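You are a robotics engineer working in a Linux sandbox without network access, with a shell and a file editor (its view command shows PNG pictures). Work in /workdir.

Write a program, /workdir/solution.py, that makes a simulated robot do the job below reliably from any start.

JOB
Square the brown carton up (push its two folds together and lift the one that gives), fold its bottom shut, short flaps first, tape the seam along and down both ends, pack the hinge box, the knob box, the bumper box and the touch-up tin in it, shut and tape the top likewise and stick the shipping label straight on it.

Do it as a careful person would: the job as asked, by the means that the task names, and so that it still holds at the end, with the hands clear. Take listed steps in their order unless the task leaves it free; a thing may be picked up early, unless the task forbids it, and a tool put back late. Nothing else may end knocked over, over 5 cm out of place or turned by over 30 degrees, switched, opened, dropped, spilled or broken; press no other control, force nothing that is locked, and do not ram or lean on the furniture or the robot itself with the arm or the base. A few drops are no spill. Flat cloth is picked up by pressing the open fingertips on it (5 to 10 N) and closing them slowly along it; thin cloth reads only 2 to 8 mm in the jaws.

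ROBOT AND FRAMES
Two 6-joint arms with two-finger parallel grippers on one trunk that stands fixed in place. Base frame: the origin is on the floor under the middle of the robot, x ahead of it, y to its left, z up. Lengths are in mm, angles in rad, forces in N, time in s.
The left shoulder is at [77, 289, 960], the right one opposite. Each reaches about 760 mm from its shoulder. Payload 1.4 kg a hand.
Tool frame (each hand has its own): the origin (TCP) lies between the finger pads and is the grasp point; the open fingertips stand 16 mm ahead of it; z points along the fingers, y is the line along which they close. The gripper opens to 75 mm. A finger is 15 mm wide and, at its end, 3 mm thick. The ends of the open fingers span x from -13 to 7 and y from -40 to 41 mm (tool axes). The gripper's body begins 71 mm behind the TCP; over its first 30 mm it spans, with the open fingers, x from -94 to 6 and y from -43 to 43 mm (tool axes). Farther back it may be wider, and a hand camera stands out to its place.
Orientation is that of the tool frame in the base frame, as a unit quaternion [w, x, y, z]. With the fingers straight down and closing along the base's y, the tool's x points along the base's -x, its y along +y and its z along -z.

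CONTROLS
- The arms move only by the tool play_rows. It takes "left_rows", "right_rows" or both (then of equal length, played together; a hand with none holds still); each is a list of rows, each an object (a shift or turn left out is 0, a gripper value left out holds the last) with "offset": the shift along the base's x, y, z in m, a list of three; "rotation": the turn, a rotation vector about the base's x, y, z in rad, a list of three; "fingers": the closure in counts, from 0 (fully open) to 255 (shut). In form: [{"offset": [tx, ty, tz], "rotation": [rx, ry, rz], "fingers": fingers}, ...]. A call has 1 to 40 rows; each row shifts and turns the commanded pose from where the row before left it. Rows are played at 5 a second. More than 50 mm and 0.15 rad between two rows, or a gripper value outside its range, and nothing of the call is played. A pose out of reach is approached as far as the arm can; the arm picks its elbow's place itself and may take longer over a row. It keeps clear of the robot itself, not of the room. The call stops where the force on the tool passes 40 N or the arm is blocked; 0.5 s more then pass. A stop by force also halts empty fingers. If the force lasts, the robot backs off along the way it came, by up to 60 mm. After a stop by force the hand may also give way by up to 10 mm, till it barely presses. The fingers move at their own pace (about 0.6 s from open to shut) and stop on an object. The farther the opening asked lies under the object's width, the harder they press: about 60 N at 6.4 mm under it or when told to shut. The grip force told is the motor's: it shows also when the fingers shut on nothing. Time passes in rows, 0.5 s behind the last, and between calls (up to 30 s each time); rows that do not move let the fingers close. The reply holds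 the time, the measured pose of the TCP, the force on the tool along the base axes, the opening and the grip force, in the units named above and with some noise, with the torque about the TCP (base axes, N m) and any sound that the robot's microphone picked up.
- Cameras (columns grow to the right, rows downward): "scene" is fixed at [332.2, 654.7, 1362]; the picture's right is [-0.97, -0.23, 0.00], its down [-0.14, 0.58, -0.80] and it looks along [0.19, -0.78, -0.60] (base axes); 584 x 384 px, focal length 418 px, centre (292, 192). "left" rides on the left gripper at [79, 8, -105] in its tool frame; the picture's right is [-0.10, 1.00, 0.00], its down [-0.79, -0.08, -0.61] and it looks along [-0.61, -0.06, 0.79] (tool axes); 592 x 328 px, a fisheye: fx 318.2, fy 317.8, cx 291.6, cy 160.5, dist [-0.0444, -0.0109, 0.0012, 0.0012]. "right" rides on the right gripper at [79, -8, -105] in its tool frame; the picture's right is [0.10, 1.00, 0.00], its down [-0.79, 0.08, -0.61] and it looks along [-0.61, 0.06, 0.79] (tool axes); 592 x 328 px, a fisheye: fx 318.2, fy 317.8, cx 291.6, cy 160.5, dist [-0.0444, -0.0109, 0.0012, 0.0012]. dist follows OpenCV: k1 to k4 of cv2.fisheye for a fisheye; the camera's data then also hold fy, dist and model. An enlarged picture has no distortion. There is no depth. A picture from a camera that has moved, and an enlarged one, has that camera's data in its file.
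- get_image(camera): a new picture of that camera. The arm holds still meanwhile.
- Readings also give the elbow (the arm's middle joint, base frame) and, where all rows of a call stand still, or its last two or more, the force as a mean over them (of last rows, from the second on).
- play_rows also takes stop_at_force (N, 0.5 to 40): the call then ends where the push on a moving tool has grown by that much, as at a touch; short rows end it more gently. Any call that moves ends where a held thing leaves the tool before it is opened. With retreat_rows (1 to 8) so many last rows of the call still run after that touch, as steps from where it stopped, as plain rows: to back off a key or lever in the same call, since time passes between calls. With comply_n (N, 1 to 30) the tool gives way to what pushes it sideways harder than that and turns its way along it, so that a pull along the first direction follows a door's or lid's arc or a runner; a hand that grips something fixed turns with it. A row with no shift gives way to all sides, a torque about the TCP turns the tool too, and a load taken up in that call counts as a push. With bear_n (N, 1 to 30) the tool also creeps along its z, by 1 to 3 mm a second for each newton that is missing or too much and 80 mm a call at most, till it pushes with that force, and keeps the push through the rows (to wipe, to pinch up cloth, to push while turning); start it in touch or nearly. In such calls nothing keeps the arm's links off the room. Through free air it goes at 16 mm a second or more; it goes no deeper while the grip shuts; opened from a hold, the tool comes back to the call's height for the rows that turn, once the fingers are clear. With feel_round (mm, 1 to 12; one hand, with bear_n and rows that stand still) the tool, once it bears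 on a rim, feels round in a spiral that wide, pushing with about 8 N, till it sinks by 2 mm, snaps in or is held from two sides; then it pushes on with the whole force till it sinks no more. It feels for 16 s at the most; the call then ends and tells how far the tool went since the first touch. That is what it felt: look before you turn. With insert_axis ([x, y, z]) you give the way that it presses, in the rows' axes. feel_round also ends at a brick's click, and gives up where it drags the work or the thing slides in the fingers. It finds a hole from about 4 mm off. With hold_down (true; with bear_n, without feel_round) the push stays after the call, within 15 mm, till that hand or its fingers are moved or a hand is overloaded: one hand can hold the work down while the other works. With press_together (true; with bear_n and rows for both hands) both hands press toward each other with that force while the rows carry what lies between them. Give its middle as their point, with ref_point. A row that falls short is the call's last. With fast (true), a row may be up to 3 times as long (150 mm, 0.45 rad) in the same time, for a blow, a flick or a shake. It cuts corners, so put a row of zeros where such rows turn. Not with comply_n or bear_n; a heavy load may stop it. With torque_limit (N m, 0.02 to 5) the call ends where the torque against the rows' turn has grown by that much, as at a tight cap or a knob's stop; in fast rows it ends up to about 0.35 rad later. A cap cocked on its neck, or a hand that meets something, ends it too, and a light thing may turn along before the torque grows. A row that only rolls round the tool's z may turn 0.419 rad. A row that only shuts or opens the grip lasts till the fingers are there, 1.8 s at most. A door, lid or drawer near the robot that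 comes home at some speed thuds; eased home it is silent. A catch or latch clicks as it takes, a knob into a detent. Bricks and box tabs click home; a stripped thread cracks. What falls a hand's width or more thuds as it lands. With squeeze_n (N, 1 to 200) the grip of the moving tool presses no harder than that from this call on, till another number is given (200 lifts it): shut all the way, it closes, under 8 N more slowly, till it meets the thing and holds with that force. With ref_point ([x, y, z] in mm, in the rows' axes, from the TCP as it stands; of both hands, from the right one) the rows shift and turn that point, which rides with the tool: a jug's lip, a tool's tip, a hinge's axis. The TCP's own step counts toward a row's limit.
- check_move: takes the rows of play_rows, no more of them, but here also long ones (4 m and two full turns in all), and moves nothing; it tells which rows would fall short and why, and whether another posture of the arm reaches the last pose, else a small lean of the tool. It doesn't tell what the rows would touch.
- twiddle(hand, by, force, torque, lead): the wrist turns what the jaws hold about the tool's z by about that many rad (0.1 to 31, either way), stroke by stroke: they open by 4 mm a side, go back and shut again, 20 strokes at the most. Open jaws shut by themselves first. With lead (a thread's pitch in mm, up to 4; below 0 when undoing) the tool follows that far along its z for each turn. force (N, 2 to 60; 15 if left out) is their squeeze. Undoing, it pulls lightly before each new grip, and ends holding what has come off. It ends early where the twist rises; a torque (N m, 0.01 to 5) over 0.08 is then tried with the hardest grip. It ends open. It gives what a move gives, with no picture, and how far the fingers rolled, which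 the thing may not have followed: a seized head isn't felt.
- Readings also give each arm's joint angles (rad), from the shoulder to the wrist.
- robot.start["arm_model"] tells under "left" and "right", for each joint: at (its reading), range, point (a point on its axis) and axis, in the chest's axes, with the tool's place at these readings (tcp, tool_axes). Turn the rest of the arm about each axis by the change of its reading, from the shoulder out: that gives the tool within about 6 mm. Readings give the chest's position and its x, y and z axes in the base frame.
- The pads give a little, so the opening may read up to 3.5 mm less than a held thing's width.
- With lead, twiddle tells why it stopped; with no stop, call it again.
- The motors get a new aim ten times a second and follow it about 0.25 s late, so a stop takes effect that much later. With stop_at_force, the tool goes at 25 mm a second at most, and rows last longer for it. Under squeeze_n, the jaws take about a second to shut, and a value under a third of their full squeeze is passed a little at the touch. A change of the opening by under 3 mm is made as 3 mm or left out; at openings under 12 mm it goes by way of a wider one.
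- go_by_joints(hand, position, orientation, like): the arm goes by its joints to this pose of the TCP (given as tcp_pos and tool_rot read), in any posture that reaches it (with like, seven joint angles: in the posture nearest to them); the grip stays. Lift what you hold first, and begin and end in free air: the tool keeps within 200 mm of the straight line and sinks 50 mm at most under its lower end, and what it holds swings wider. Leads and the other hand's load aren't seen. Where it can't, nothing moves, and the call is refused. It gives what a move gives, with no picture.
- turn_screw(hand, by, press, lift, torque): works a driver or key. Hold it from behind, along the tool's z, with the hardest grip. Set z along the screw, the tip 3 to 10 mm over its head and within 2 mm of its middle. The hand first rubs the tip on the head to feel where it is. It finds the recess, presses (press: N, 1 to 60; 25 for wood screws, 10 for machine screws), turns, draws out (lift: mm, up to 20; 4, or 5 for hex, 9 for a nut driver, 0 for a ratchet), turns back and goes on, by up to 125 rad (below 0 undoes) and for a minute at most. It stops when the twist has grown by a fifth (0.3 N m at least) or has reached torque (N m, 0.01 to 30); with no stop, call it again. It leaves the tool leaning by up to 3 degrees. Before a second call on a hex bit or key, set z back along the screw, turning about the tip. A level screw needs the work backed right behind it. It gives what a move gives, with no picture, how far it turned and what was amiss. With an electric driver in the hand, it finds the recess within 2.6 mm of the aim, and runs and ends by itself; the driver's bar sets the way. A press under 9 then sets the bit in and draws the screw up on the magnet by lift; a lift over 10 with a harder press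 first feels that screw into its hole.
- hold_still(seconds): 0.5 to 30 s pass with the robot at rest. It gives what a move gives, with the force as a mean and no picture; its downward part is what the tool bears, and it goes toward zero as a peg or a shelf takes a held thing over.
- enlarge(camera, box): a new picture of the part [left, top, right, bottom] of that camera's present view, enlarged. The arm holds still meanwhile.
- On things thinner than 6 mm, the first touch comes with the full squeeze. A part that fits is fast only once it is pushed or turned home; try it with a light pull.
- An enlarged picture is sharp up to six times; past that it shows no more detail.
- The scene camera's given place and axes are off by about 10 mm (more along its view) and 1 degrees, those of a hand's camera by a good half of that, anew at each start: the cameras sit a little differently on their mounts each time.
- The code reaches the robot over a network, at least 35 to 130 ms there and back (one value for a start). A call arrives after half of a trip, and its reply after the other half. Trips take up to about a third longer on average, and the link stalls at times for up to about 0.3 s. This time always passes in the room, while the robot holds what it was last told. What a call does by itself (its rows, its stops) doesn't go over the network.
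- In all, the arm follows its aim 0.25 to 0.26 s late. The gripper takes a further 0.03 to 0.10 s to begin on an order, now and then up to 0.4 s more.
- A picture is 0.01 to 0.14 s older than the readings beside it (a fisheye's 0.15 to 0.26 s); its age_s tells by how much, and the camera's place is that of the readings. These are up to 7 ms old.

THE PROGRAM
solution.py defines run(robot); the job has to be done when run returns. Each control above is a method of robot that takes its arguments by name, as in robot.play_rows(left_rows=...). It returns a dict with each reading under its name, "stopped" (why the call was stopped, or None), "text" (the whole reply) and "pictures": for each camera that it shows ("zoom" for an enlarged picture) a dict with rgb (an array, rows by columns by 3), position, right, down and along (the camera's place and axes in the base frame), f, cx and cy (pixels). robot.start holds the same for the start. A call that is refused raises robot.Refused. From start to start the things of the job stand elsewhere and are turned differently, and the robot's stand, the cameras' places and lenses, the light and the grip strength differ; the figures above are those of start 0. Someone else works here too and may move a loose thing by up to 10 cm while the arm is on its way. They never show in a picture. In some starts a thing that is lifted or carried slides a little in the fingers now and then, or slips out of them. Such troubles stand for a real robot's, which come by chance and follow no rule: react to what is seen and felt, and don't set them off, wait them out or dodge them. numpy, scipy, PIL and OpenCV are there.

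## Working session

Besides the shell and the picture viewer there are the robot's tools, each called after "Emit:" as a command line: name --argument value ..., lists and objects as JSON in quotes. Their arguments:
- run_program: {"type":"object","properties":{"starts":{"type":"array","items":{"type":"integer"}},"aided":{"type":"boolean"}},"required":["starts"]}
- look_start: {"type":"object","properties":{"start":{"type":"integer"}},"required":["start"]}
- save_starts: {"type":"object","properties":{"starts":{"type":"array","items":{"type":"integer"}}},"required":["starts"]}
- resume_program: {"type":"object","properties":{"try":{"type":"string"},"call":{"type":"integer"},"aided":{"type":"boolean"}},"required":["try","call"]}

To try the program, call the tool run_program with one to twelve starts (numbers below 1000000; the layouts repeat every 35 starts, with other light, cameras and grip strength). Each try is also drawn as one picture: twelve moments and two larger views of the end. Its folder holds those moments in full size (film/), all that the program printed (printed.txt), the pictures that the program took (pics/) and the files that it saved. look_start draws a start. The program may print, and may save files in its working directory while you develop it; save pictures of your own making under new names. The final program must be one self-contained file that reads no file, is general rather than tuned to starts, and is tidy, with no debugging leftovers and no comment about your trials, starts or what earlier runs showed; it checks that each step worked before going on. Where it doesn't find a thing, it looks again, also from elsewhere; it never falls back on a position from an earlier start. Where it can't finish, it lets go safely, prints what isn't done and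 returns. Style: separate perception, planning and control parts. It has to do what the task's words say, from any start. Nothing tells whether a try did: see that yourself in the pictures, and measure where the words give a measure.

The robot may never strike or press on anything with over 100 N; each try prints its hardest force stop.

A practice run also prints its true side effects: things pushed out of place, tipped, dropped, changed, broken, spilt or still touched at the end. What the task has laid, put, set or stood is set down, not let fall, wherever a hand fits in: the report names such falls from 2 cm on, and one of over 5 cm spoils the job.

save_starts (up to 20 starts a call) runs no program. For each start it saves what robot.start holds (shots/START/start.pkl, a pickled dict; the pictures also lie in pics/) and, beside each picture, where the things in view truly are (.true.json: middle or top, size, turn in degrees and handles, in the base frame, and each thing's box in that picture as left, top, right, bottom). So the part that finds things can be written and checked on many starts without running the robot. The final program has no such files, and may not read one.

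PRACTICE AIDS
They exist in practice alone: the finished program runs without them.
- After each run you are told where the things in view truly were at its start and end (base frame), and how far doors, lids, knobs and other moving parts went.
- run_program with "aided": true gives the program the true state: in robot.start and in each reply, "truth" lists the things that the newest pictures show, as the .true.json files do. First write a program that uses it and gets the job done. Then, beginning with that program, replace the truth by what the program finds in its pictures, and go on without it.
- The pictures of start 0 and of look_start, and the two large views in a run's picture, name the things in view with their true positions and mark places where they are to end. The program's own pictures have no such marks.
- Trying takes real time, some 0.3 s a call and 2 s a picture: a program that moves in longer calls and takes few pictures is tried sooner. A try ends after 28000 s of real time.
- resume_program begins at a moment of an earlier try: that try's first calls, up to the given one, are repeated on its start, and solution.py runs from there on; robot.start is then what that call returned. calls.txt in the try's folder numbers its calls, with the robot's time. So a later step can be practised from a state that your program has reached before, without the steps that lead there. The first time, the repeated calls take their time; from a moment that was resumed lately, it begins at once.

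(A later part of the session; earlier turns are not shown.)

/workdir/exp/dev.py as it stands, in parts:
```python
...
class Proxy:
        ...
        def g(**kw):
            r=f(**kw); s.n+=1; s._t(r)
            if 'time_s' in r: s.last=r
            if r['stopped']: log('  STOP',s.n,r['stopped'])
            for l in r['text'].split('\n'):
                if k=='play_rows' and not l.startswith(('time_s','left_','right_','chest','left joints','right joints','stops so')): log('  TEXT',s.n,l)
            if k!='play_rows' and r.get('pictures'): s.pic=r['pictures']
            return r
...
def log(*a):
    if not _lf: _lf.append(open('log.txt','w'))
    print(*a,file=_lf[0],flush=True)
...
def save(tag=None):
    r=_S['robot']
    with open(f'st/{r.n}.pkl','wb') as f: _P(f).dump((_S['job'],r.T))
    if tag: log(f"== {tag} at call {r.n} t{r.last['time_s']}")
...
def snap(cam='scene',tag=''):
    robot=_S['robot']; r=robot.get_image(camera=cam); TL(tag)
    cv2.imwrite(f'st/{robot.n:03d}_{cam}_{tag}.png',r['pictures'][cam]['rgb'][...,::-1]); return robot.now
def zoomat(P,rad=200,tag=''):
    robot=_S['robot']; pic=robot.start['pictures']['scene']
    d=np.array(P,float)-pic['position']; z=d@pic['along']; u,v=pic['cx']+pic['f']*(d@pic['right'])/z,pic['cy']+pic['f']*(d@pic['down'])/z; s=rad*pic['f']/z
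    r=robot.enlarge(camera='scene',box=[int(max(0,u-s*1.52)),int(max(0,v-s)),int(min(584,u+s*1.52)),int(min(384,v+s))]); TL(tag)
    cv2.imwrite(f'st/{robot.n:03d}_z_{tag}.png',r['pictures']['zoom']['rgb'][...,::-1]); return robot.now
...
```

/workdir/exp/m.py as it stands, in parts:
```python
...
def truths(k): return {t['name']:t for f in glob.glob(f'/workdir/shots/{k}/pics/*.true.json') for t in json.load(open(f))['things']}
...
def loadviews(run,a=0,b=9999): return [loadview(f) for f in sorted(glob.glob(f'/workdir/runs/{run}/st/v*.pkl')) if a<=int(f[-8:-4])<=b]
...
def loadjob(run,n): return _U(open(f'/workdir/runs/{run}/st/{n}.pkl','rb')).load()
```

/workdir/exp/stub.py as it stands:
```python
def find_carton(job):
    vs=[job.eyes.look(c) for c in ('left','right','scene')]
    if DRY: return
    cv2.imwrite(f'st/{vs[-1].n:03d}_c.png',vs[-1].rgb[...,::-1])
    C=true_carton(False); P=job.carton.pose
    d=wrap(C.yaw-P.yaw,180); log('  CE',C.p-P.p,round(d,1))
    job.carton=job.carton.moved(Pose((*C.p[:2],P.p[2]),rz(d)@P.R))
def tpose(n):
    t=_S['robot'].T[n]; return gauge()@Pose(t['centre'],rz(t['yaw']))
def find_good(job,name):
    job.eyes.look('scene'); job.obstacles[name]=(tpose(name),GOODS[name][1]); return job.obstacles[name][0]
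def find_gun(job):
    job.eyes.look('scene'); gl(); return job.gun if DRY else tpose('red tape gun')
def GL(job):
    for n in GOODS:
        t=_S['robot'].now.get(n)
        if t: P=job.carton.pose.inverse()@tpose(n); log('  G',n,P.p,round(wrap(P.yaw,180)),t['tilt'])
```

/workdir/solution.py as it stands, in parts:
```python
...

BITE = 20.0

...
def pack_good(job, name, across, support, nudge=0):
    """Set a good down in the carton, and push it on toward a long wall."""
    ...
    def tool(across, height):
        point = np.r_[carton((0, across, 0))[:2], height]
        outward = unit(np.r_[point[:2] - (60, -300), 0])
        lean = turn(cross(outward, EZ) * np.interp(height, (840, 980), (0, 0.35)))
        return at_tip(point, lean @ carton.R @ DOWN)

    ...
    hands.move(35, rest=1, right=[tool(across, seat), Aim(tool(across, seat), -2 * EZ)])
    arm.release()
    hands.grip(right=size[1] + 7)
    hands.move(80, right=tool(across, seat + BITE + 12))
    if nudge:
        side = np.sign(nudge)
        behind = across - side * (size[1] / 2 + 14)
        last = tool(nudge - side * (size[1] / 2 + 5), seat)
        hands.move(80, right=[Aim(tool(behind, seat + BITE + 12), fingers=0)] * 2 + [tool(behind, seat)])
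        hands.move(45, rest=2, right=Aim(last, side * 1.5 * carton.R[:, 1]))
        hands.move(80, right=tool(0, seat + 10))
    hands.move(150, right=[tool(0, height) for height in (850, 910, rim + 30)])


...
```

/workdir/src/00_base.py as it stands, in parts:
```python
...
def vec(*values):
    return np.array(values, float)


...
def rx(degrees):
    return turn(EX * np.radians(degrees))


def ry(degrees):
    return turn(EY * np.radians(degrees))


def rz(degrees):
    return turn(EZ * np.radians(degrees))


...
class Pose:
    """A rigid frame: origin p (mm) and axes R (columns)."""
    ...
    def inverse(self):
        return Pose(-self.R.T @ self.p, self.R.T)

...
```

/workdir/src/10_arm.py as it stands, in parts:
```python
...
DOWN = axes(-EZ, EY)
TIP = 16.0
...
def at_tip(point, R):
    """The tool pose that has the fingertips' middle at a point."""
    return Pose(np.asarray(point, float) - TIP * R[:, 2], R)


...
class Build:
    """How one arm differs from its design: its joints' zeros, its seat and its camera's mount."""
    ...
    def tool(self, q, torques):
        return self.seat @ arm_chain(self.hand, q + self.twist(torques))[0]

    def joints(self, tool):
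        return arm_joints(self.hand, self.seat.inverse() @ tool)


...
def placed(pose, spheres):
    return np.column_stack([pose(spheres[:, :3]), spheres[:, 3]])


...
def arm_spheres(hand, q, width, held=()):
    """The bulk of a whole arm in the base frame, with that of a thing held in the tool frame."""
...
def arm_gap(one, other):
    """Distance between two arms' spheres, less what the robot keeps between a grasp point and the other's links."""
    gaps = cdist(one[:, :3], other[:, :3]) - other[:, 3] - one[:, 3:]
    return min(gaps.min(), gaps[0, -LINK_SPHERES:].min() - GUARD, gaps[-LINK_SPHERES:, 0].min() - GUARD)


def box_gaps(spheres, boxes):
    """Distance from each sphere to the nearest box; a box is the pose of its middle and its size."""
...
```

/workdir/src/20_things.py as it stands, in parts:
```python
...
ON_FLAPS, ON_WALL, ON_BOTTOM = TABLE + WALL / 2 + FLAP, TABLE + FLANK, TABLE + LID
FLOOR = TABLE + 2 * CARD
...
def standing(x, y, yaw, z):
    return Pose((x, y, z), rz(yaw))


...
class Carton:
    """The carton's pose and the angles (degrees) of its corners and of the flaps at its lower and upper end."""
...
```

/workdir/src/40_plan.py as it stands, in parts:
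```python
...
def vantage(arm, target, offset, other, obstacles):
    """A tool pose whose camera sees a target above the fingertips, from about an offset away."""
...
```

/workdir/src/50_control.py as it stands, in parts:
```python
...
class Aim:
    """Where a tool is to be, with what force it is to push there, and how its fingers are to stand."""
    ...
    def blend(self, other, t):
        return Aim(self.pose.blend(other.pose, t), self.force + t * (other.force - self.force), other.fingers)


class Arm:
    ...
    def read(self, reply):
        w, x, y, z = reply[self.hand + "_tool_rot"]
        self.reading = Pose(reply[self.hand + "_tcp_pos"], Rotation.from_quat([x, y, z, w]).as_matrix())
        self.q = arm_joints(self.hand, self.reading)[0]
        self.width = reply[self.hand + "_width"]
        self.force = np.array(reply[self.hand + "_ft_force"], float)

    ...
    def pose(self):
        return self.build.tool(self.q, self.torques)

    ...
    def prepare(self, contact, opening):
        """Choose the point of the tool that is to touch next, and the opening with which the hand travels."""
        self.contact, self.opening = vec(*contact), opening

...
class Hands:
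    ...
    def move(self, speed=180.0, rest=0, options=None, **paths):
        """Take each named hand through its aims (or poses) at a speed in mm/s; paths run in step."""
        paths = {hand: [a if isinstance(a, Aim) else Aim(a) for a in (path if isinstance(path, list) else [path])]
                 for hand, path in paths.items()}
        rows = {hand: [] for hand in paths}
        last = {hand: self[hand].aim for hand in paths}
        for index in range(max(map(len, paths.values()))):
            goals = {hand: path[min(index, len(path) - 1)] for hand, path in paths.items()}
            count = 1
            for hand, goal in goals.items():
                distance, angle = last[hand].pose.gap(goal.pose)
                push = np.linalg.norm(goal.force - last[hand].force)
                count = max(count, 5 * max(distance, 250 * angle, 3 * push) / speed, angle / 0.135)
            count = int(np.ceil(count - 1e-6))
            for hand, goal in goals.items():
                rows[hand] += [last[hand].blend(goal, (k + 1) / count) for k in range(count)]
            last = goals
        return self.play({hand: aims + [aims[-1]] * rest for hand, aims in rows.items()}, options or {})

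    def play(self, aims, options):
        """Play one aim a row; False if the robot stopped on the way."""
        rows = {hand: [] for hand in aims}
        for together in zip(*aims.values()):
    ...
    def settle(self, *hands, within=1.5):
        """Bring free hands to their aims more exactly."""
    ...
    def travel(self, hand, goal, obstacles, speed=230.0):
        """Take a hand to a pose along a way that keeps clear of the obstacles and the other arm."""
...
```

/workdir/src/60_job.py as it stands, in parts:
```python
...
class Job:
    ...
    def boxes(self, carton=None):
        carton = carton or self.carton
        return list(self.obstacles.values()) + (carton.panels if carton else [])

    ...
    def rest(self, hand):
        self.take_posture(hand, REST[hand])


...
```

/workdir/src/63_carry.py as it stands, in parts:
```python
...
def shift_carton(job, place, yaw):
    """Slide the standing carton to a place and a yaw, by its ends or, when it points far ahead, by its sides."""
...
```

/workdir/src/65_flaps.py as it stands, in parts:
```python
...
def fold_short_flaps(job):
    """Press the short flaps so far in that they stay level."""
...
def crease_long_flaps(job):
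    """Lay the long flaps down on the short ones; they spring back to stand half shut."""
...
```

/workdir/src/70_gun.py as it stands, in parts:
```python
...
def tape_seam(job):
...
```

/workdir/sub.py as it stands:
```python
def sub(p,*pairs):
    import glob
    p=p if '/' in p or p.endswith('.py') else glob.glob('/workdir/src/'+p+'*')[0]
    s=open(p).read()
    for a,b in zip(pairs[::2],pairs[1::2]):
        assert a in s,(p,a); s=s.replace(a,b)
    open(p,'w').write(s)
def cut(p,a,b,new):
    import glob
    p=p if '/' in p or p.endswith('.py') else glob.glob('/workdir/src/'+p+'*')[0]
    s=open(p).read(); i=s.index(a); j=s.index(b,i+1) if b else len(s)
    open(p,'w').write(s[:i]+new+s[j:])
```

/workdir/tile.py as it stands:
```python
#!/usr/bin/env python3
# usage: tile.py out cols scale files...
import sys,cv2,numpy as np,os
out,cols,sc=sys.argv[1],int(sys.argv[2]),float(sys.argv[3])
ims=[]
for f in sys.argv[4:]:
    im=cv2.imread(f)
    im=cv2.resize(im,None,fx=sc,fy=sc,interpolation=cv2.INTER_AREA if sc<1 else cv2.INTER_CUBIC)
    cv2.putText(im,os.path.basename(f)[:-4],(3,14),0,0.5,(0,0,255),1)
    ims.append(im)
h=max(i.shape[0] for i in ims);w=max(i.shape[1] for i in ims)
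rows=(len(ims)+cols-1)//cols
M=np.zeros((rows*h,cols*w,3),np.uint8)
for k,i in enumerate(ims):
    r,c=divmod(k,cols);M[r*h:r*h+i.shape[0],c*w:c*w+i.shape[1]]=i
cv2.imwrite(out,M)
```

View /workdir/v/a.png

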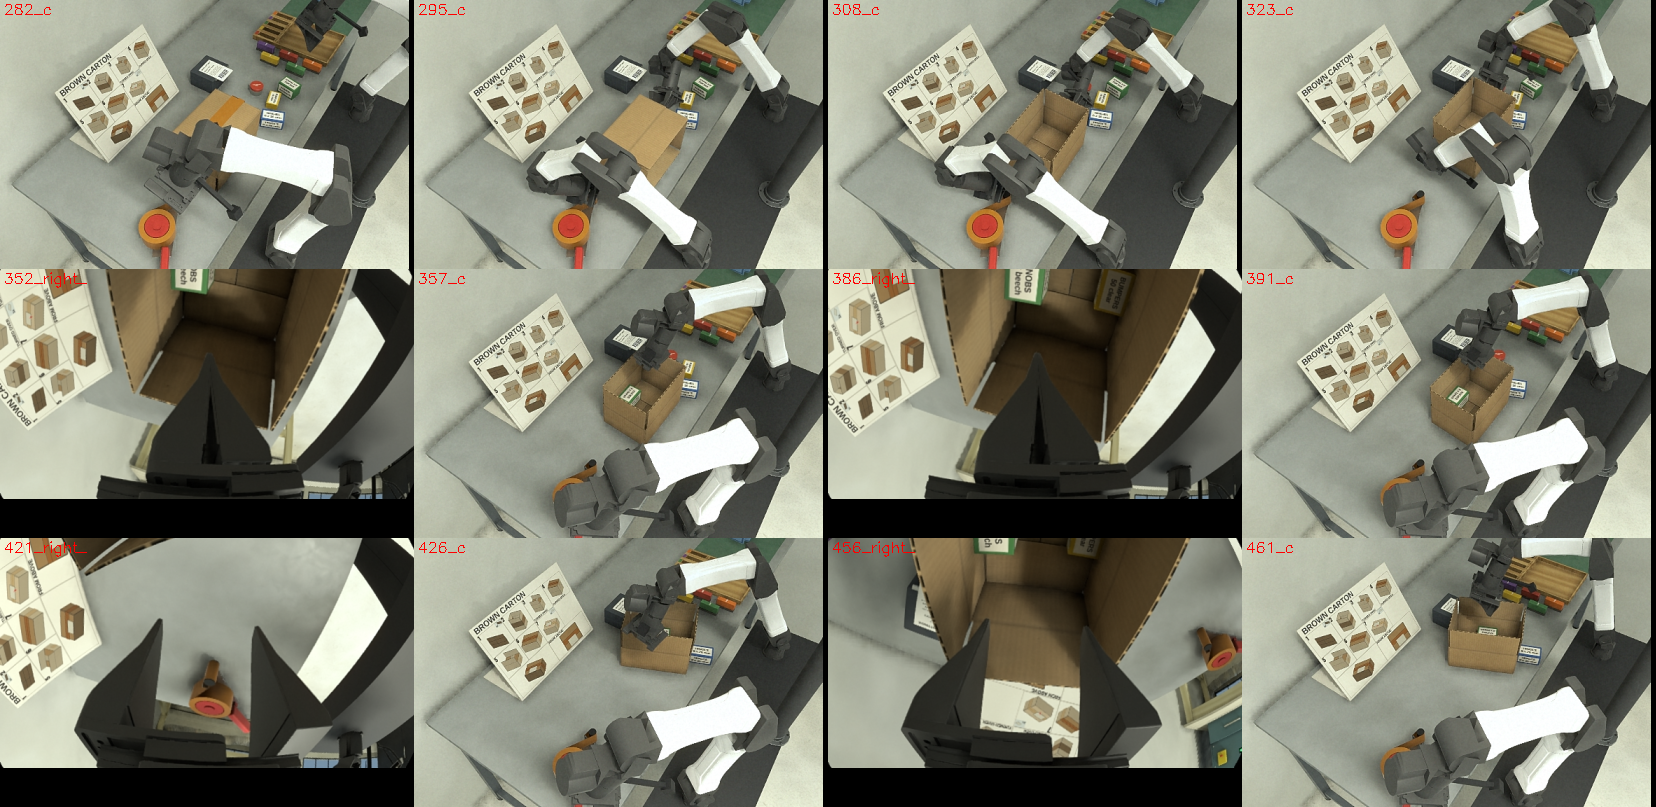

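```bash
cd /workdir && grep -E "^#(34[3-9]|35[01]|37[6-9]|38[0-5]) " runs/052_start8/log.txt | cut -c1-130; cat > exp/c11.py <<'E'
exec(open('exp/m.py').read())
b=Build('right')
for az in (90,105,120):
  C=Carton(standing(405,-25,az,ON_BOTTOM),lower=[90]*4)
  for z in (755,762,772):
    out=[]
    for y in (-30,-10,10,35):
        P=at_tip(np.r_[C.pose((0,y,0))[:2],z],C.pose.R@DOWN); q,m=b.joints(P); sp=placed(b.seat,arm_spheres('right',q,0)); sp=sp[sp[:,2]>800]; g=box_gaps(sp,C.panels); i=g.argmin(); out.append((round(g[i]),C.pose.inverse()(sp[i,:3]).round(),sp[i,3]))
    print(az,z,*['%d %s r%d;'%o for o in out])
E
python3 exp/c11.py
```

```text
#343 t652.9 r aim [431.7 -23.1 789.4] err [-1.7 -2.4 -0.1] [-0.5 -0.1  0. ] P [-0.   0.5  1.8] w 50.5
#345 t655.4 r aim [431.7 -23.1 777.4] err [0.5 0.3 1.6] [-0.3 -0.5  0. ] P [-0.1  0.2 -0.7] w 50.5
#346 t656.8 r aim [431.7 -23.1 777.4] err [ 0.6  0.4 -1.2] [-0.3 -0.5 -0.1] P [-0.2  0.2  0.3] w 59.4
#347 t657.9 r aim [431.7 -23.1 809.4] err [ 5.6  4.1 11.1] [ 0.9 -1.8 -0.1] P [-0.3 -0.4 -1.3] w 59.4
#348 t659.7 r aim [391.7 -22.7 777.4] err [-2.9 -3.   0.7] [-0.9  0.4  0.2] P [0.3 0.7 1.5] w 0.0
#349 t661.7 r aim [432.7 -23.2 777.4] err [9.9 3.6 6.4] [ 1. -2.  0.] P [ 0.5 -0.1  0.6] w 0.0
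#350 t662.7 r aim [404.7 -22.8 787.4] err [1.9 1.9 9.5] [ 0.3 -1.1  0.7] P [-0.1 -0.1 -1.1] w 0.0
#351 t664.7 r aim [404.7 -22.8 959.2] err [ 0.1 -1.5 11.2] [ 0.7 -1.  -0.5] P [ 0.5  0.2 -1.6] w 0.0
#377 t694.8 r aim [386.  -22.9 767.4] err [-0.9 -0.3 -1.6] [-0.2  0.2  0. ] P [0.2 0.  0.6] w 43.5
#378 t695.8 r aim [386.  -22.9 767.4] err [-0.   0.5  0.3] [ 0.1 -0.1 -0.1] P [ 0.1 -0.2 -0.1] w 43.5
#379 t697.1 r aim [386.  -22.9 755.4] err [2.7 3.7 2.7] [ 0.9 -0.9  0.2] P [-0.1 -0.7 -2.7] w 43.5
#380 t698.5 r aim [386.  -22.9 755.4] err [-0.3  0.8 -5.2] [ 0.2 -0.2  0. ] P [-0.2 -0.2  0.2] w 52.5
#381 t699.7 r aim [386.  -22.9 787.4] err [4.7 5.2 7.1] [ 1.2 -1.2  0. ] P [-0.1 -0.8 -1.9] w 52.5
#382 t701.5 r aim [422.5 -23.2 755.4] err [ 8.5  5.7 10.2] [ 1.6 -1.9 -0. ] P [-0.4 -0.9 -2.9] w 0.0
#383 t703.5 r aim [378.  -22.8 755.4] err [-4.7 -4.3  0.1] [-0.8  0.8 -0.2] P [-0.9  0.4 -0.2] w 0.0
#384 t704.8 r aim [413.  -23.1 765.4] err [ 3.6  0.6 -0.9] [ 0.1 -0.2 -0.2] P [-0.2  0.1  0.8] w 0.0
#385 t707.0 r aim [413.  -23.1 959.2] err [ 3.2 -5.2  4.5] [ 0.2 -0.4 -0.3] P [-0.   0.4 -0.8] w 0.0
90 755 -26 [ 89. -83. 145.] r34; -10 [ 91. -62. 145.] r34; -4 [ 92. -41. 145.] r34; -6 [ 94. -14. 145.] r34;
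90 762 -19 [ 89. -83. 152.] r34; -7 [ 91. -62. 152.] r34; -1 [ 92. -41. 152.] r34; -2 [ 94. -14. 152.] r34;
90 772 -9 [ 89. -83. 162.] r34; 0 [ 91. -62. 162.] r34; 6 [ 92. -41. 162.] r34; 4 [33. 63. 81.] r18;
105 755 -25 [ 76. -92. 145.] r34; -19 [ 77. -72. 145.] r34; 1 [ 78. -51. 145.] r34; 4 [55. 63. 64.] r18;
105 762 -18 [ 76. -92. 152.] r34; -14 [ 77. -72. 152.] r34; 3 [ 78. -51. 152.] r34; 4 [33. 63. 71.] r18;
105 772 -9 [ 76. -92. 162.] r34; -6 [ 77. -72. 162.] r34; 8 [ 78. -51. 162.] r34; 4 [33. 63. 81.] r18;
120 755 -24 [ 56. -79. 145.] r34; -23 [ 61. -78. 145.] r34; -6 [ 62. -58. 145.] r34; 4 [55. 63. 64.] r18;
120 762 -18 [ 56. -79. 152.] r34; -17 [ 61. -78. 152.] r34; -3 [ 62. -58. 152.] r34; 4 [33. 63. 71.] r18;
120 772 -8 [ 56. -79. 162.] r34; -8 [ 61. -78. 162.] r34; 3 [ 62. -58. 162.] r34; 4 [33. 63. 81.] r18;
```

```bash
cd /workdir
python3 - <<'E'
from sub import *
sub('50','''            last = goals
        return self.play(''','''            last = goals
        if speed > 55:
            for hand, aims in rows.items():
                before = ([self[hand].aim] + aims)[-2]
                aims[-1:] = [before.blend(aims[-1], share) for share in (0.6, 0.88, 1)]
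        return self.play(''')
sub('75','BITE = 20.0','BITE = 17.0','lean @ carton.R @ DOWN','lean @ carton.R @ rz(180) @ DOWN','(840, 980), (0, 0.35)','(880, 980), (0, 0.2)',
'hands.move(45, rest=2, right=Aim(last, side * 1.5 * carton.R[:, 1]))','hands.move(40, rest=2, right=last)',
'* 2 + [tool(behind, seat)])','* 2 + [tool(behind, seat)])\n        hands.settle("right", within=2.5)')
E
cat > exp/e36.py <<'E'
exec(open('/workdir/exp/stub.py').read())
def main(robot,job,H):
    job.carton=Carton(standing(409.5,51,92.8,ON_BOTTOM),lower=[90]*4)
    job.places={'turn':(415,50),'pack':(412,25),'tape':(417,25)}
    shift_carton(job,job.places['pack'],114); job.rest('left'); find_carton(job); save('shifted')
    for n,a,s,g in (('knob box',-27,FLOOR,-58),('bumper box',27,FLOOR,61.5),('hinge box',6,FLOOR,0),('touch-up tin',6,FLOOR+45,0)):
        pack_good(job,n,a,s,g); job.payload+=1
        H.right.prepare((0,0,TIP),75); job.travel('right',vantage(H.right,job.carton.pose((0,0,-20)),vec(-20,-30,330),H.left.spheres,job.boxes())); snap('right'); GL(job); find_carton(job); save(n)
    log(fold_short_flaps(job)); find_carton(job); save('short')
    shift_carton(job,job.places['tape'],45); find_carton(job); save('az45')
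    log(crease_long_flaps(job)); find_carton(job); save('long')
    shift_carton(job,job.places['tape'],29); job.rest('left'); find_carton(job); save('az29')
    tape_seam(job); job.rest('left'); zoomat(job.carton.pose.p,150); save('taped')
E
time ./mk e36 052_start8 308
```

```text
  LEAN [-7.5 -0.4 -2.1 -4.3 -4.8 -1.7  7.4  1.6 -1.   8.  -0.4 -2.1] [1 1 1 1 1 1 1 1 1 1 1 1]
  LEAN [-0.3  2.5  0.5  5.9 -2.3  0.8  1.1 -1.1  0.8 -1.5 -5.7  0.9] [ 1.   1.   1.   1.   1.   1.   0.8  0.3 -0.   1.   1.   1.   1.   1.   1.   0.8 
  LEAN [-4.   2.9 -1.5 -6.9  0.5  0.1  2.3 -3.  -5.6  9.1 -4.3 -7.6] [1 1 1 1 1 1 1 1 1 1 1 1]
  LEAN [ 0.  -0.6  0.  -0.8  0.   0.   3.8  4.4  6.8  0.   8.9  0. ] [1 1 1 1 1 1 1 1 1 1 1 1 1 1]
  LEAN [-4.8 -8.3  1.2 -4.2 -0.7 -0.5  4.1  0.1  5.9  1.1  6.2  4.3] [1 1 1 1 1 1 1 1 1 1 1 1]
TIGHT (336, 'right') 0.04 0.62 0.84 0.62 1.50 1.53 1.78 [434.  34. 998.]
TIGHT (337, 'right') 0.04 0.63 1.00 0.61 1.49 1.55 1.78 [436.  35. 926.]
GAPS {} GUARD {}
dry ok, rows 1328
real	0m16.721s
user	0m16.685s
sys	0m0.156s
```

```bash
cd /workdir && python3 - <<'E'
from sub import *
sub('75','(880, 980), (0, 0.2)','(850, 980), (0, 0.27)')
E
./mk e36 052_start8 308 | grep -v LEAN
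```

```text
GAPS {} GUARD {}
dry ok, rows 1303
```

Emit:
resume_program --try "052_start8" --call 308 --aided true

```text
start 8: the program ran to its end; ended at 882 s after 174 calls; force stops 3, the hardest at 46 N; side effects: parcel right top is still touched; picture: runs/053_start8/film.png
truly, at the start (base frame, mm): brown carton middle [425.0, 155.0, 742.0], turned -90.0 degrees; hinge box middle [325.0, -199.0, 762.0], turned -158.0 degrees; brown carton inside top [380.0, 155.0, 828.0], turned -90.0 degrees; knob box middle [343.0, -383.0, 765.0], turned -12.0 degrees; bumper box middle [368.0, -297.0, 754.0], turned 104.0 degrees; touch-up tin middle [454.0, -314.0, 758.0], turned -143.0 degrees; shipping label middle [615.0, -260.0, 815.0], turned -90.0 degrees; brown carton front bottom flap middle [331.0, 155.0, 742.0], turned to 0.0 degrees (shut 90.0, open 0.0); brown carton left bottom flap middle [335.0, 190.0, 749.0], turned to 0.0 degrees (shut 90.0, open 0.0); brown carton back bottom flap middle [331.0, -15.0, 752.0], turned to 0.0 degrees (shut 90.0, open 0.0); brown carton left wall middle [425.0, 190.0, 749.0], turned to 2.0 degrees (shut 90.0, open 0.0); brown carton back wall middle [425.0, -15.0, 752.0], turned to 178.0 degrees (shut 90.0, open 0.0); brown carton front top flap middle [519.0, 155.0, 742.0], turned to 0.0 degrees (shut 90.0, open 0.0); brown carton left top flap middle [515.0, 190.0, 749.0], turned to 0.0 degrees (shut 90.0, open 0.0); brown carton back top flap middle [519.0, -15.0, 752.0], turned to 0.0 degrees (shut 90.0, open 0.0); red tape gun middle [444.0, 402.0, 769.0], turned 5.0 degrees
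truly, at the end (base frame, mm): brown carton middle [492.0, 63.0, 792.0], turned -50.0 degrees; hinge box middle [325.0, -199.0, 762.0], turned -159.0 degrees; knob box middle [473.0, 41.0, 770.0], turned -51.0 degrees; bumper box middle [373.0, -28.0, 757.0], turned -50.0 degrees; touch-up tin middle [414.0, 0.0, 762.0], turned -110.0 degrees; shipping label middle [615.0, -260.0, 815.0], turned -90.0 degrees; brown carton left wall middle [345.0, 104.0, 792.0], turned to 92.1 degrees (shut 90.0, open 0.0); brown carton right top flap middle [499.0, -82.0, 882.0], turned to 2.5 degrees (shut 90.0, open 0.0); brown carton left top flap middle [345.0, 104.0, 882.0], turned to 1.0 degrees (shut 90.0, open 0.0); brown carton right wall middle [500.0, -84.0, 792.0], turned to 92.1 degrees (shut 90.0, open 0.0); brown carton left bottom flap middle [371.0, 70.0, 746.0], turned to 89.8 degrees (shut 90.0, open 0.0); brown carton right bottom flap middle [474.0, -49.0, 745.0], turned to 89.8 degrees (shut 90.0, open 0.0); brown carton back top flap middle [360.0, -37.0, 885.0], turned to 11.3 degrees (shut 90.0, open 0.0); brown carton back wall middle [354.0, -42.0, 792.0], turned to 87.9 degrees (shut 90.0, open 0.0); brown carton front bottom flap middle [458.0, 36.0, 742.0], turned to 90.0 degrees (shut 90.0, open 0.0); brown carton front top flap middle [491.0, 63.0, 886.0], turned to 0.6 degrees (shut 90.0, open 0.0)
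truly, parts that move: brown carton front bottom flap turns from 90 (shut) to 0 (open) degrees: 0 at the start, 0 to 90.3 on the way, 90 at the end; brown carton left bottom flap turns from 90 (shut) to 0 (open) degrees: 0 at the start, 0 to 94.5 on the way, 89.8 at the end; brown carton back bottom flap turns from 90 (shut) to 0 (open) degrees: 0 at the start, 0 to 90.3 on the way, 90 at the end; brown carton left wall turns from 90 (shut) to 0 (open) degrees: 2 at the start, 2 to 92.1 on the way, 92.1 at the end; brown carton back wall turns from 90 (shut) to 0 (open) degrees: 178 at the start, 87.9 to 178 on the way, 87.9 at the end; brown carton front top flap turns from 90 (shut) to 0 (open) degrees: 0 at the start, -1.5 to 6.1 on the way, 0.6 at the end; brown carton left top flap turns from 90 (shut) to 0 (open) degrees: 0 at the start, 0 to 1.7 on the way, 1 at the end; brown carton back top flap turns from 90 (shut) to 0 (open) degrees: 0 at the start, 0 to 28.1 on the way, 11.3 at the end
```

```bash
cd /workdir && W=130 ./last 'STOP|TEXT|==|ERR|  CE|Fail|  G |FOLD|HOLD|  R ' 5 0.6
```

```text
runs/053_start8/
  CE [-1.9  1.3 -0.1] 0.7
== shifted at call 322 t621.2
  G hinge box [-163.8  166.9  -30.6] 87 0
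  G knob box [ -0.9 -54.7 -20.6] 1 0
  G bumper box [-270.9  166.7  -38.6] -10 0
  G touch-up tin [-320.8   94.7  -34.6] -77 0
  CE [ 1.3  0.6 -0.4] 0.4
== knob box at call 362 t677.3
  TEXT 387 the right forearm leant on something, up to 4 N
  TEXT 389 the right forearm leant on something, up to 9 N
  TEXT 390 the right forearm leant on something, up to 12 N
  TEXT 391 the right forearm leant on something, up to 13 N
  TEXT 392 the right forearm leant on something, up to 13 N
  G hinge box [-162.5  169.7  -30.6] 87 0
  G knob box [ -2.2 -55.1 -20.6] 2 0
  G bumper box [ -2.4  62.2 -35.6] 1 0
  G touch-up tin [-320.1   98.7  -34.6] -77 0
  CE [ 1.  -2.2 -0.3] 1.5
== bumper box at call 401 t736.5
  STOP 409 stopped in row 4 (right hand): the force on the tool passed its limit at 46 N (the readings are from after the stop); t
  TEXT 409 stopped in row 4 (right hand): the force on the tool passed its limit at 46 N (the readings are from after the stop); t
  TEXT 424 the right forearm leant on something, up to 5 N
  TEXT 425 the right forearm leant on something, up to 7 N
  TEXT 426 the right forearm leant on something, up to 5 N
  G hinge box [-155.7  173.6  -30.6] 85 0
  G knob box [ -2.5 -55.7 -21.6] 12 3
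  G bumper box [-16.8  65.3 -34.6] 12 0
  G touch-up tin [-315.   106.7  -34.6] -79 0
  CE [-1.  -6.7 -0.3] 12.2
== hinge box at call 434 t786.9
  G hinge box [-110.8  197.6  -30.6] 73 0
  G knob box [ -8.9 -58.1 -21.6] 0 3
  G bumper box [  2.   62.4 -34.6] 0 0
  G touch-up tin [ -2.5  14.  -30.6] -59 0
  CE [-0.1 -0.  -0.3] -0.1
== touch-up tin at call 469 t839.4
  STOP 474 stopped in row 20 (right hand): the force on the tool passed its limit at 40 N (the readings are from after the stop); 
  TEXT 474 stopped in row 20 (right hand): the force on the tool passed its limit at 40 N (the readings are from after the stop); 
  FOLD {1: np.float64(-63.76260117389868), 3: np.float64(-75.81005300271251)}
  STOP 476 stopped in row 6 (left hand): the force on the tool passed its limit at 43 N (the readings are from after the stop); th
  TEXT 476 stopped in row 6 (left hand): the force on the tool passed its limit at 43 N (the readings are from after the stop); th
  CE [ 9.2  0.8 -0.3] 1.9
== short at call 481 t874.4
ERROR ~~~^^^^^^^^^^^^^^^^^^^^^^^^^^^^^^^^^^^^^^^^^^^^^^^^^^^^^^^^^^^^^^^^^^^^^^^^^^^^^^^^^^^^^^^^
    raise Failure(f"the {self.hand} hand cannot reach {pose.p.round()}")
<run_path>.Failure: the right hand cannot reach [ 526. -108.  829.]
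```

View /workdir/v/a.png

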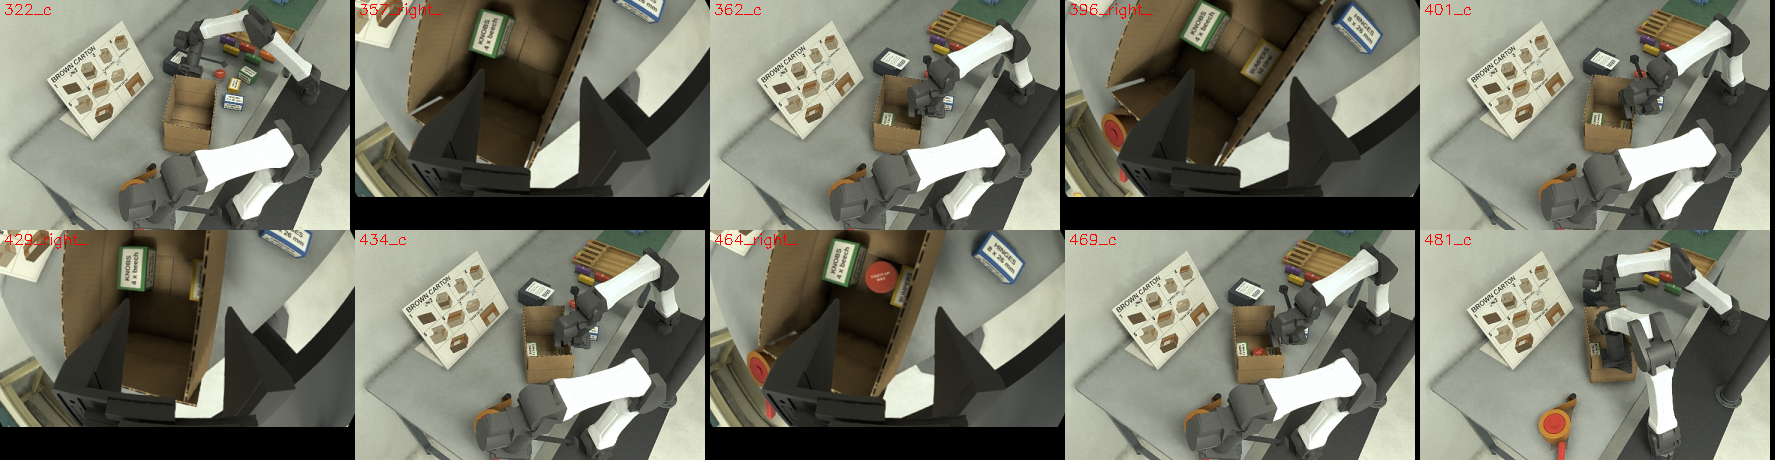

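```bash
cd /workdir && grep -E "^#(38[5-9]|39[0-2]|40[3-9]|41[01]|47[0-6]) " runs/053_start8/log.txt | cut -c1-130; grep -E "STOP 4(09|74)" runs/053_start8/log.txt | cut -c100-400; cat > exp/c11.py <<'E'
exec(open('exp/m.py').read())
for n in (387,390,408,409,425,473,474):
    job,T=loadjob('053_start8',n); a=job.hands.right; sp=a.spheres; sp=sp[sp[:,2]>800]; g=box_gaps(sp,job.boxes()); i=g.argmin(); print(n,a.q,round(g[i]),job.carton.pose.inverse()(sp[i,:3]).round(),sp[i,3],arm_gap(a.spheres,job.hands.left.spheres))
E
python3 exp/c11.py
```

```text
#385 t713.0 r aim [387.   15.4 758.4] err [-4.5 -3.4 -9.6] [-1.1  0.5  0.3] P [ 0.1 -0.2  1.8] w 52.5
#386 t714.6 r aim [387.   15.4 787.4] err [3.7 3.3 3.4] [ 0.1 -1.1  0.4] P [-0.3  0.3 -0.8] w 52.5
#387 t716.8 r aim [420.   30.9 758.4] err [13.5  6.6 13.9] [ 1.5 -3.1 -0.1] P [-1.2  0.4 -3.4] w 0.0
#389 t718.8 r aim [420.   30.9 758.4] err [13.   9.  14.7] [ 2.1 -2.9  0.1] P [-1.3  0.5 -7.1] w 0.0
#390 t719.8 r aim [420.   30.9 758.4] err [12.6 10.  15.3] [ 2.5 -2.9  0.3] P [-2.1  0.1 -9.6] w 0.0
#391 t720.8 r aim [420.   30.9 758.4] err [13.2 10.6 15.1] [ 2.6 -3.   0.2] P [ -2.4  -0.  -10. ] w 0.0
#392 t723.0 r aim [380.6  12.4 758.4] err [-3.4 -2.2 -6.7] [ 0.   0.4 -0.2] P [-1.7 -0.6 -3. ] w 0.0
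#403 t741.5 r aim [ 327.  -192.4  842.5] err [ 6.5 17.6 11.5] [ 5.  -1.4  2.3] P [-0.8 -3.1 -8.4] w 75.1
#404 t742.9 r aim [ 327.  -192.4  799.5] err [34.2 37.4 34.5] [ 9.7 -7.1  1.6] P [ -1.4  -4.5 -20.5] w 75.1
#406 t744.9 r aim [ 327.  -192.4  799.5] err [33.7 36.2 32. ] [ 9.6 -6.7  1.4] P [ -2.5  -4.5 -26.3] w 75.1
#407 t745.9 r aim [ 327.  -192.4  799.5] err [33.7 35.9 32.3] [ 9.7 -6.8  1.2] P [ -3.1  -6.  -25.6] w 75.1
#408 t746.9 r aim [ 327.  -192.4  799.5] err [33.6 35.8 32.4] [ 9.6 -6.8  0.9] P [ -3.1  -5.9 -25.6] w 75.1
#409 t748.1 r aim [ 361.8 -155.8  832.3] err [0. 0. 0.] [0. 0. 0.] P [0. 0. 0.] w 75.1
#411 t752.5 r aim [ 361.8 -155.8  832.3] err [2.1 5.3 1.8] [ 1.3 -0.5  0.5] P [-0.1 -0.8 -0.4] w 0.0
#470 t848.1 l aim [296.5 107.9 889.7] err [-2.7  4.8 -6.4] [1.4 0.5 0.7] P [ 1.4 -2.6 -1.1] w 0.0
#471 t855.4 r aim [ 474.6 -113.5  889.7] err [ -7.1  -3.8 -16.7] [-2.2  2.   0.6] P [ 1.6 -0.1  3.1] w 0.0
#473 t857.5 l aim [296.5 107.9 889.7] err [1.5 0.4 0.6] [ 0.2 -0.4  0.2] P [ 0.1 -0.6 -0.2] w 0.0
#473 t857.5 r aim [ 474.6 -113.5  889.7] err [-2.5 -0.2 -1.7] [-0.4  0.5  0.2] P [1.1 1.  0.8] w 0.0
#474 t861.9 l aim [277.3 105.3 854.4] err [0. 0. 0.] [0. 0. 0.] P [0. 0. 0.] w 0.0
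#474 t861.9 r aim [ 483.1 -120.2  847.3] err [0. 0. 0.] [0. 0. 0.] P [0. 0. 0.] w 0.0
#476 t872.2 l aim [276.6 105.4 855.3] err [0. 0. 0.] [0. 0. 0.] P [0. 0. 0.] w 0.0
#476 t872.2 r aim [ 481.9 -125.   848.4] err [0. 0. 0.] [0. 0. 0.] P [0. 0. 0.] w 0.0
ngs are from after the stop); the commanded pose is now the measured one
ings are from after the stop); the commanded pose is now the measured one
387 [0.64 1.01 1.09 1.04 1.62 1.77] -5 [-30. -82. 166.] 34.0 302.7421856369313
390 [0.64 1.01 1.09 1.04 1.6  1.77] -4 [-29. -82. 167.] 34.0 301.21998816417977
408 [ 0.37  0.39  1.91  0.75  1.51 -0.02] -12 [-107.   84.  120.] 13.25 435.7758881774597
409 [ 0.37  0.38  1.91  0.73  1.49 -0.02] -12 [-108.   83.  121.] 13.25 436.48365822644087
425 [0.65 0.94 1.21 1.05 1.62 1.75] 3 [-30. -61. 165.] 34.0 290.44073736817364
473 [ 0.11  0.98  0.93  1.34  0.68 -0.39] 15 [-145.   38.  100.] 7.0 278.1924949950977
474 [ 0.43  0.97  0.85  1.29  1.67 -0.21] 2 [-141.   27.  132.] 15.0 131.37786486057075
```

```bash
cd /workdir
for d in runs/0[0-2]*; do n=$(ls $d/st/v*.pkl 2>/dev/null | wc -l); [ $n -gt 10 ] && echo $d $n $(ls $d/st/[0-9]*.pkl | sed 's/.*\///;s/.pkl//' | sort -n | tail -1); done
```

```text
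runs/025_start13 19 38
runs/025_start21 19 38
runs/025_start3 19 38
runs/025_start8 19 38
runs/026_start8 19 56
```

```bash
cd /workdir && cat > exp/c12.py <<'E'
exec(open('exp/m.py').read())
vs=loadviews('026_start8')
for i,v in enumerate(vs): cv2.imwrite(f'v/s{i:02d}.png',v.rgb[...,::-1])
E
python3 exp/c12.py && ./tile.py v/a.png 5 0.6 v/s[01][0-9].png
```

```text
(no output)
```

View /workdir/v/a.png

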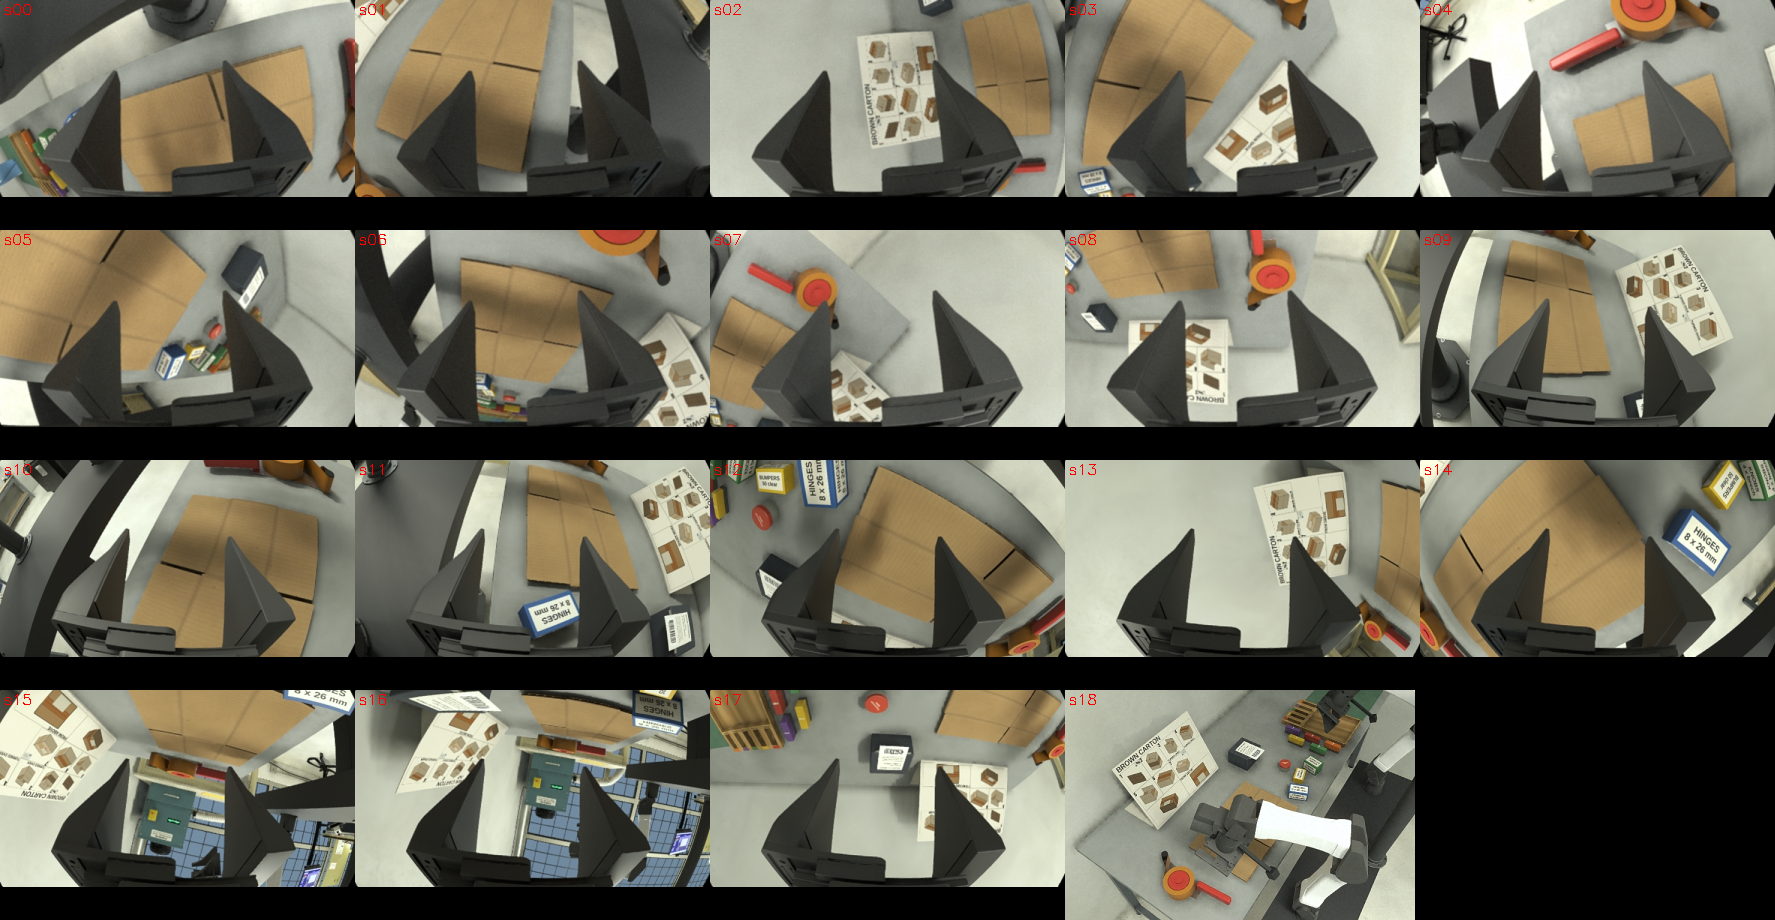

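```bash
cd /workdir && cat > exp/c12.py <<'E'
exec(open('exp/m.py').read())
def zone(tag,h,P,w,O):
    q,m=Build(h).joints(P); sp=arm_spheres(h,q,w); sp=placed(Build(h).seat,sp)
    for top in (776,798,806):
        s=sp[sp[:,2]-sp[:,3]<top]
        if len(s):
            r=np.sqrt(s[:,3]**2-np.maximum(s[:,2]-top,0)**2)[:,None]; print(tag,h,top,((s[:,:2]-r).min(0)-O).round(),((s[:,:2]+r).max(0)-O).round())
h='right'; s=-1
for tag,ang,z,off,t in (('T1s',0,829,(0,25),24),('T2e',90,829,(0,0),35),('T3e',90,792.5,(-22,25),30),('T3e45',90,792.5,(-22,25),45)):
    B=Pose((415,50,z),ry(ang)); zone(tag,h,B@Pose((off[0],s*123.7,off[1]),ry(24)@rz(s*t)@rx(-90*s)@DOWN)@Pose((-4,0,-16)),45,(415,50))
zone('fold',h,Pose((415,-125,746),rx(30)@DOWN)@Pose((1,-10,-16)),14,(415,-125))
zone('fold','left',Pose((415,285,742),rx(-25)@DOWN)@Pose((1,3,-16)),0,(415,285))
E
python3 exp/c12.py; python3 - <<'E'
exec(open('/workdir/exp/m.py').read())
for k in (8,12,20): print(truths(k)['red tape gun'])
E
```

```text
T1s right 798 [  13. -257.] [  26. -244.]
T1s right 806 [  -5. -266.] [  35. -206.]
T2e right 798 [   8. -268.] [  36. -207.]
T2e right 806 [ -13. -272.] [  40. -185.]
T3e right 776 [  27. -269.] [  58. -207.]
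T3e right 798 [ -24. -271.] [  68. -130.]
T3e right 806 [ -27. -274.] [  69. -125.]
T3e45 right 798 [  44. -242.] [  64. -207.]
T3e45 right 806 [  39. -269.] [  71. -125.]
fold right 776 [ -7. -55.] [49.  1.]
fold right 798 [ -7. -89.] [82.  1.]
fold right 806 [ -7. -99.] [92.  1.]
fold left 776 [-7. -1.] [36. 34.]
fold left 798 [-7. -1.] [71. 51.]
fold left 806 [-7. -1.] [86. 81.]
{'name': 'red tape gun', 'centre': [444.0, 402.0, 769.0], 'size': [307.0, 125.0, 58.0], 'yaw': 5.0, 'tilt': 0, 'foot_top_z': [740.0, 798.0], 'handles': [[352.0, 377.0, 769.0]], 'box': [448, -16, 552, 210]}
{'name': 'red tape gun', 'centre': [394.0, 452.0, 769.0], 'size': [307.0, 125.0, 58.0], 'yaw': 5.0, 'tilt': 0, 'foot_top_z': [740.0, 798.0], 'handles': [[302.0, 427.0, 769.0]], 'box': [446, -42, 578, 196]}
{'name': 'red tape gun', 'centre': [468.0, 454.0, 769.0], 'size': [307.0, 125.0, 58.0], 'yaw': 12.0, 'tilt': 0, 'foot_top_z': [740.0, 798.0], 'handles': [[380.0, 417.0, 769.0]], 'box': [441, 2, 537, 216]}
```

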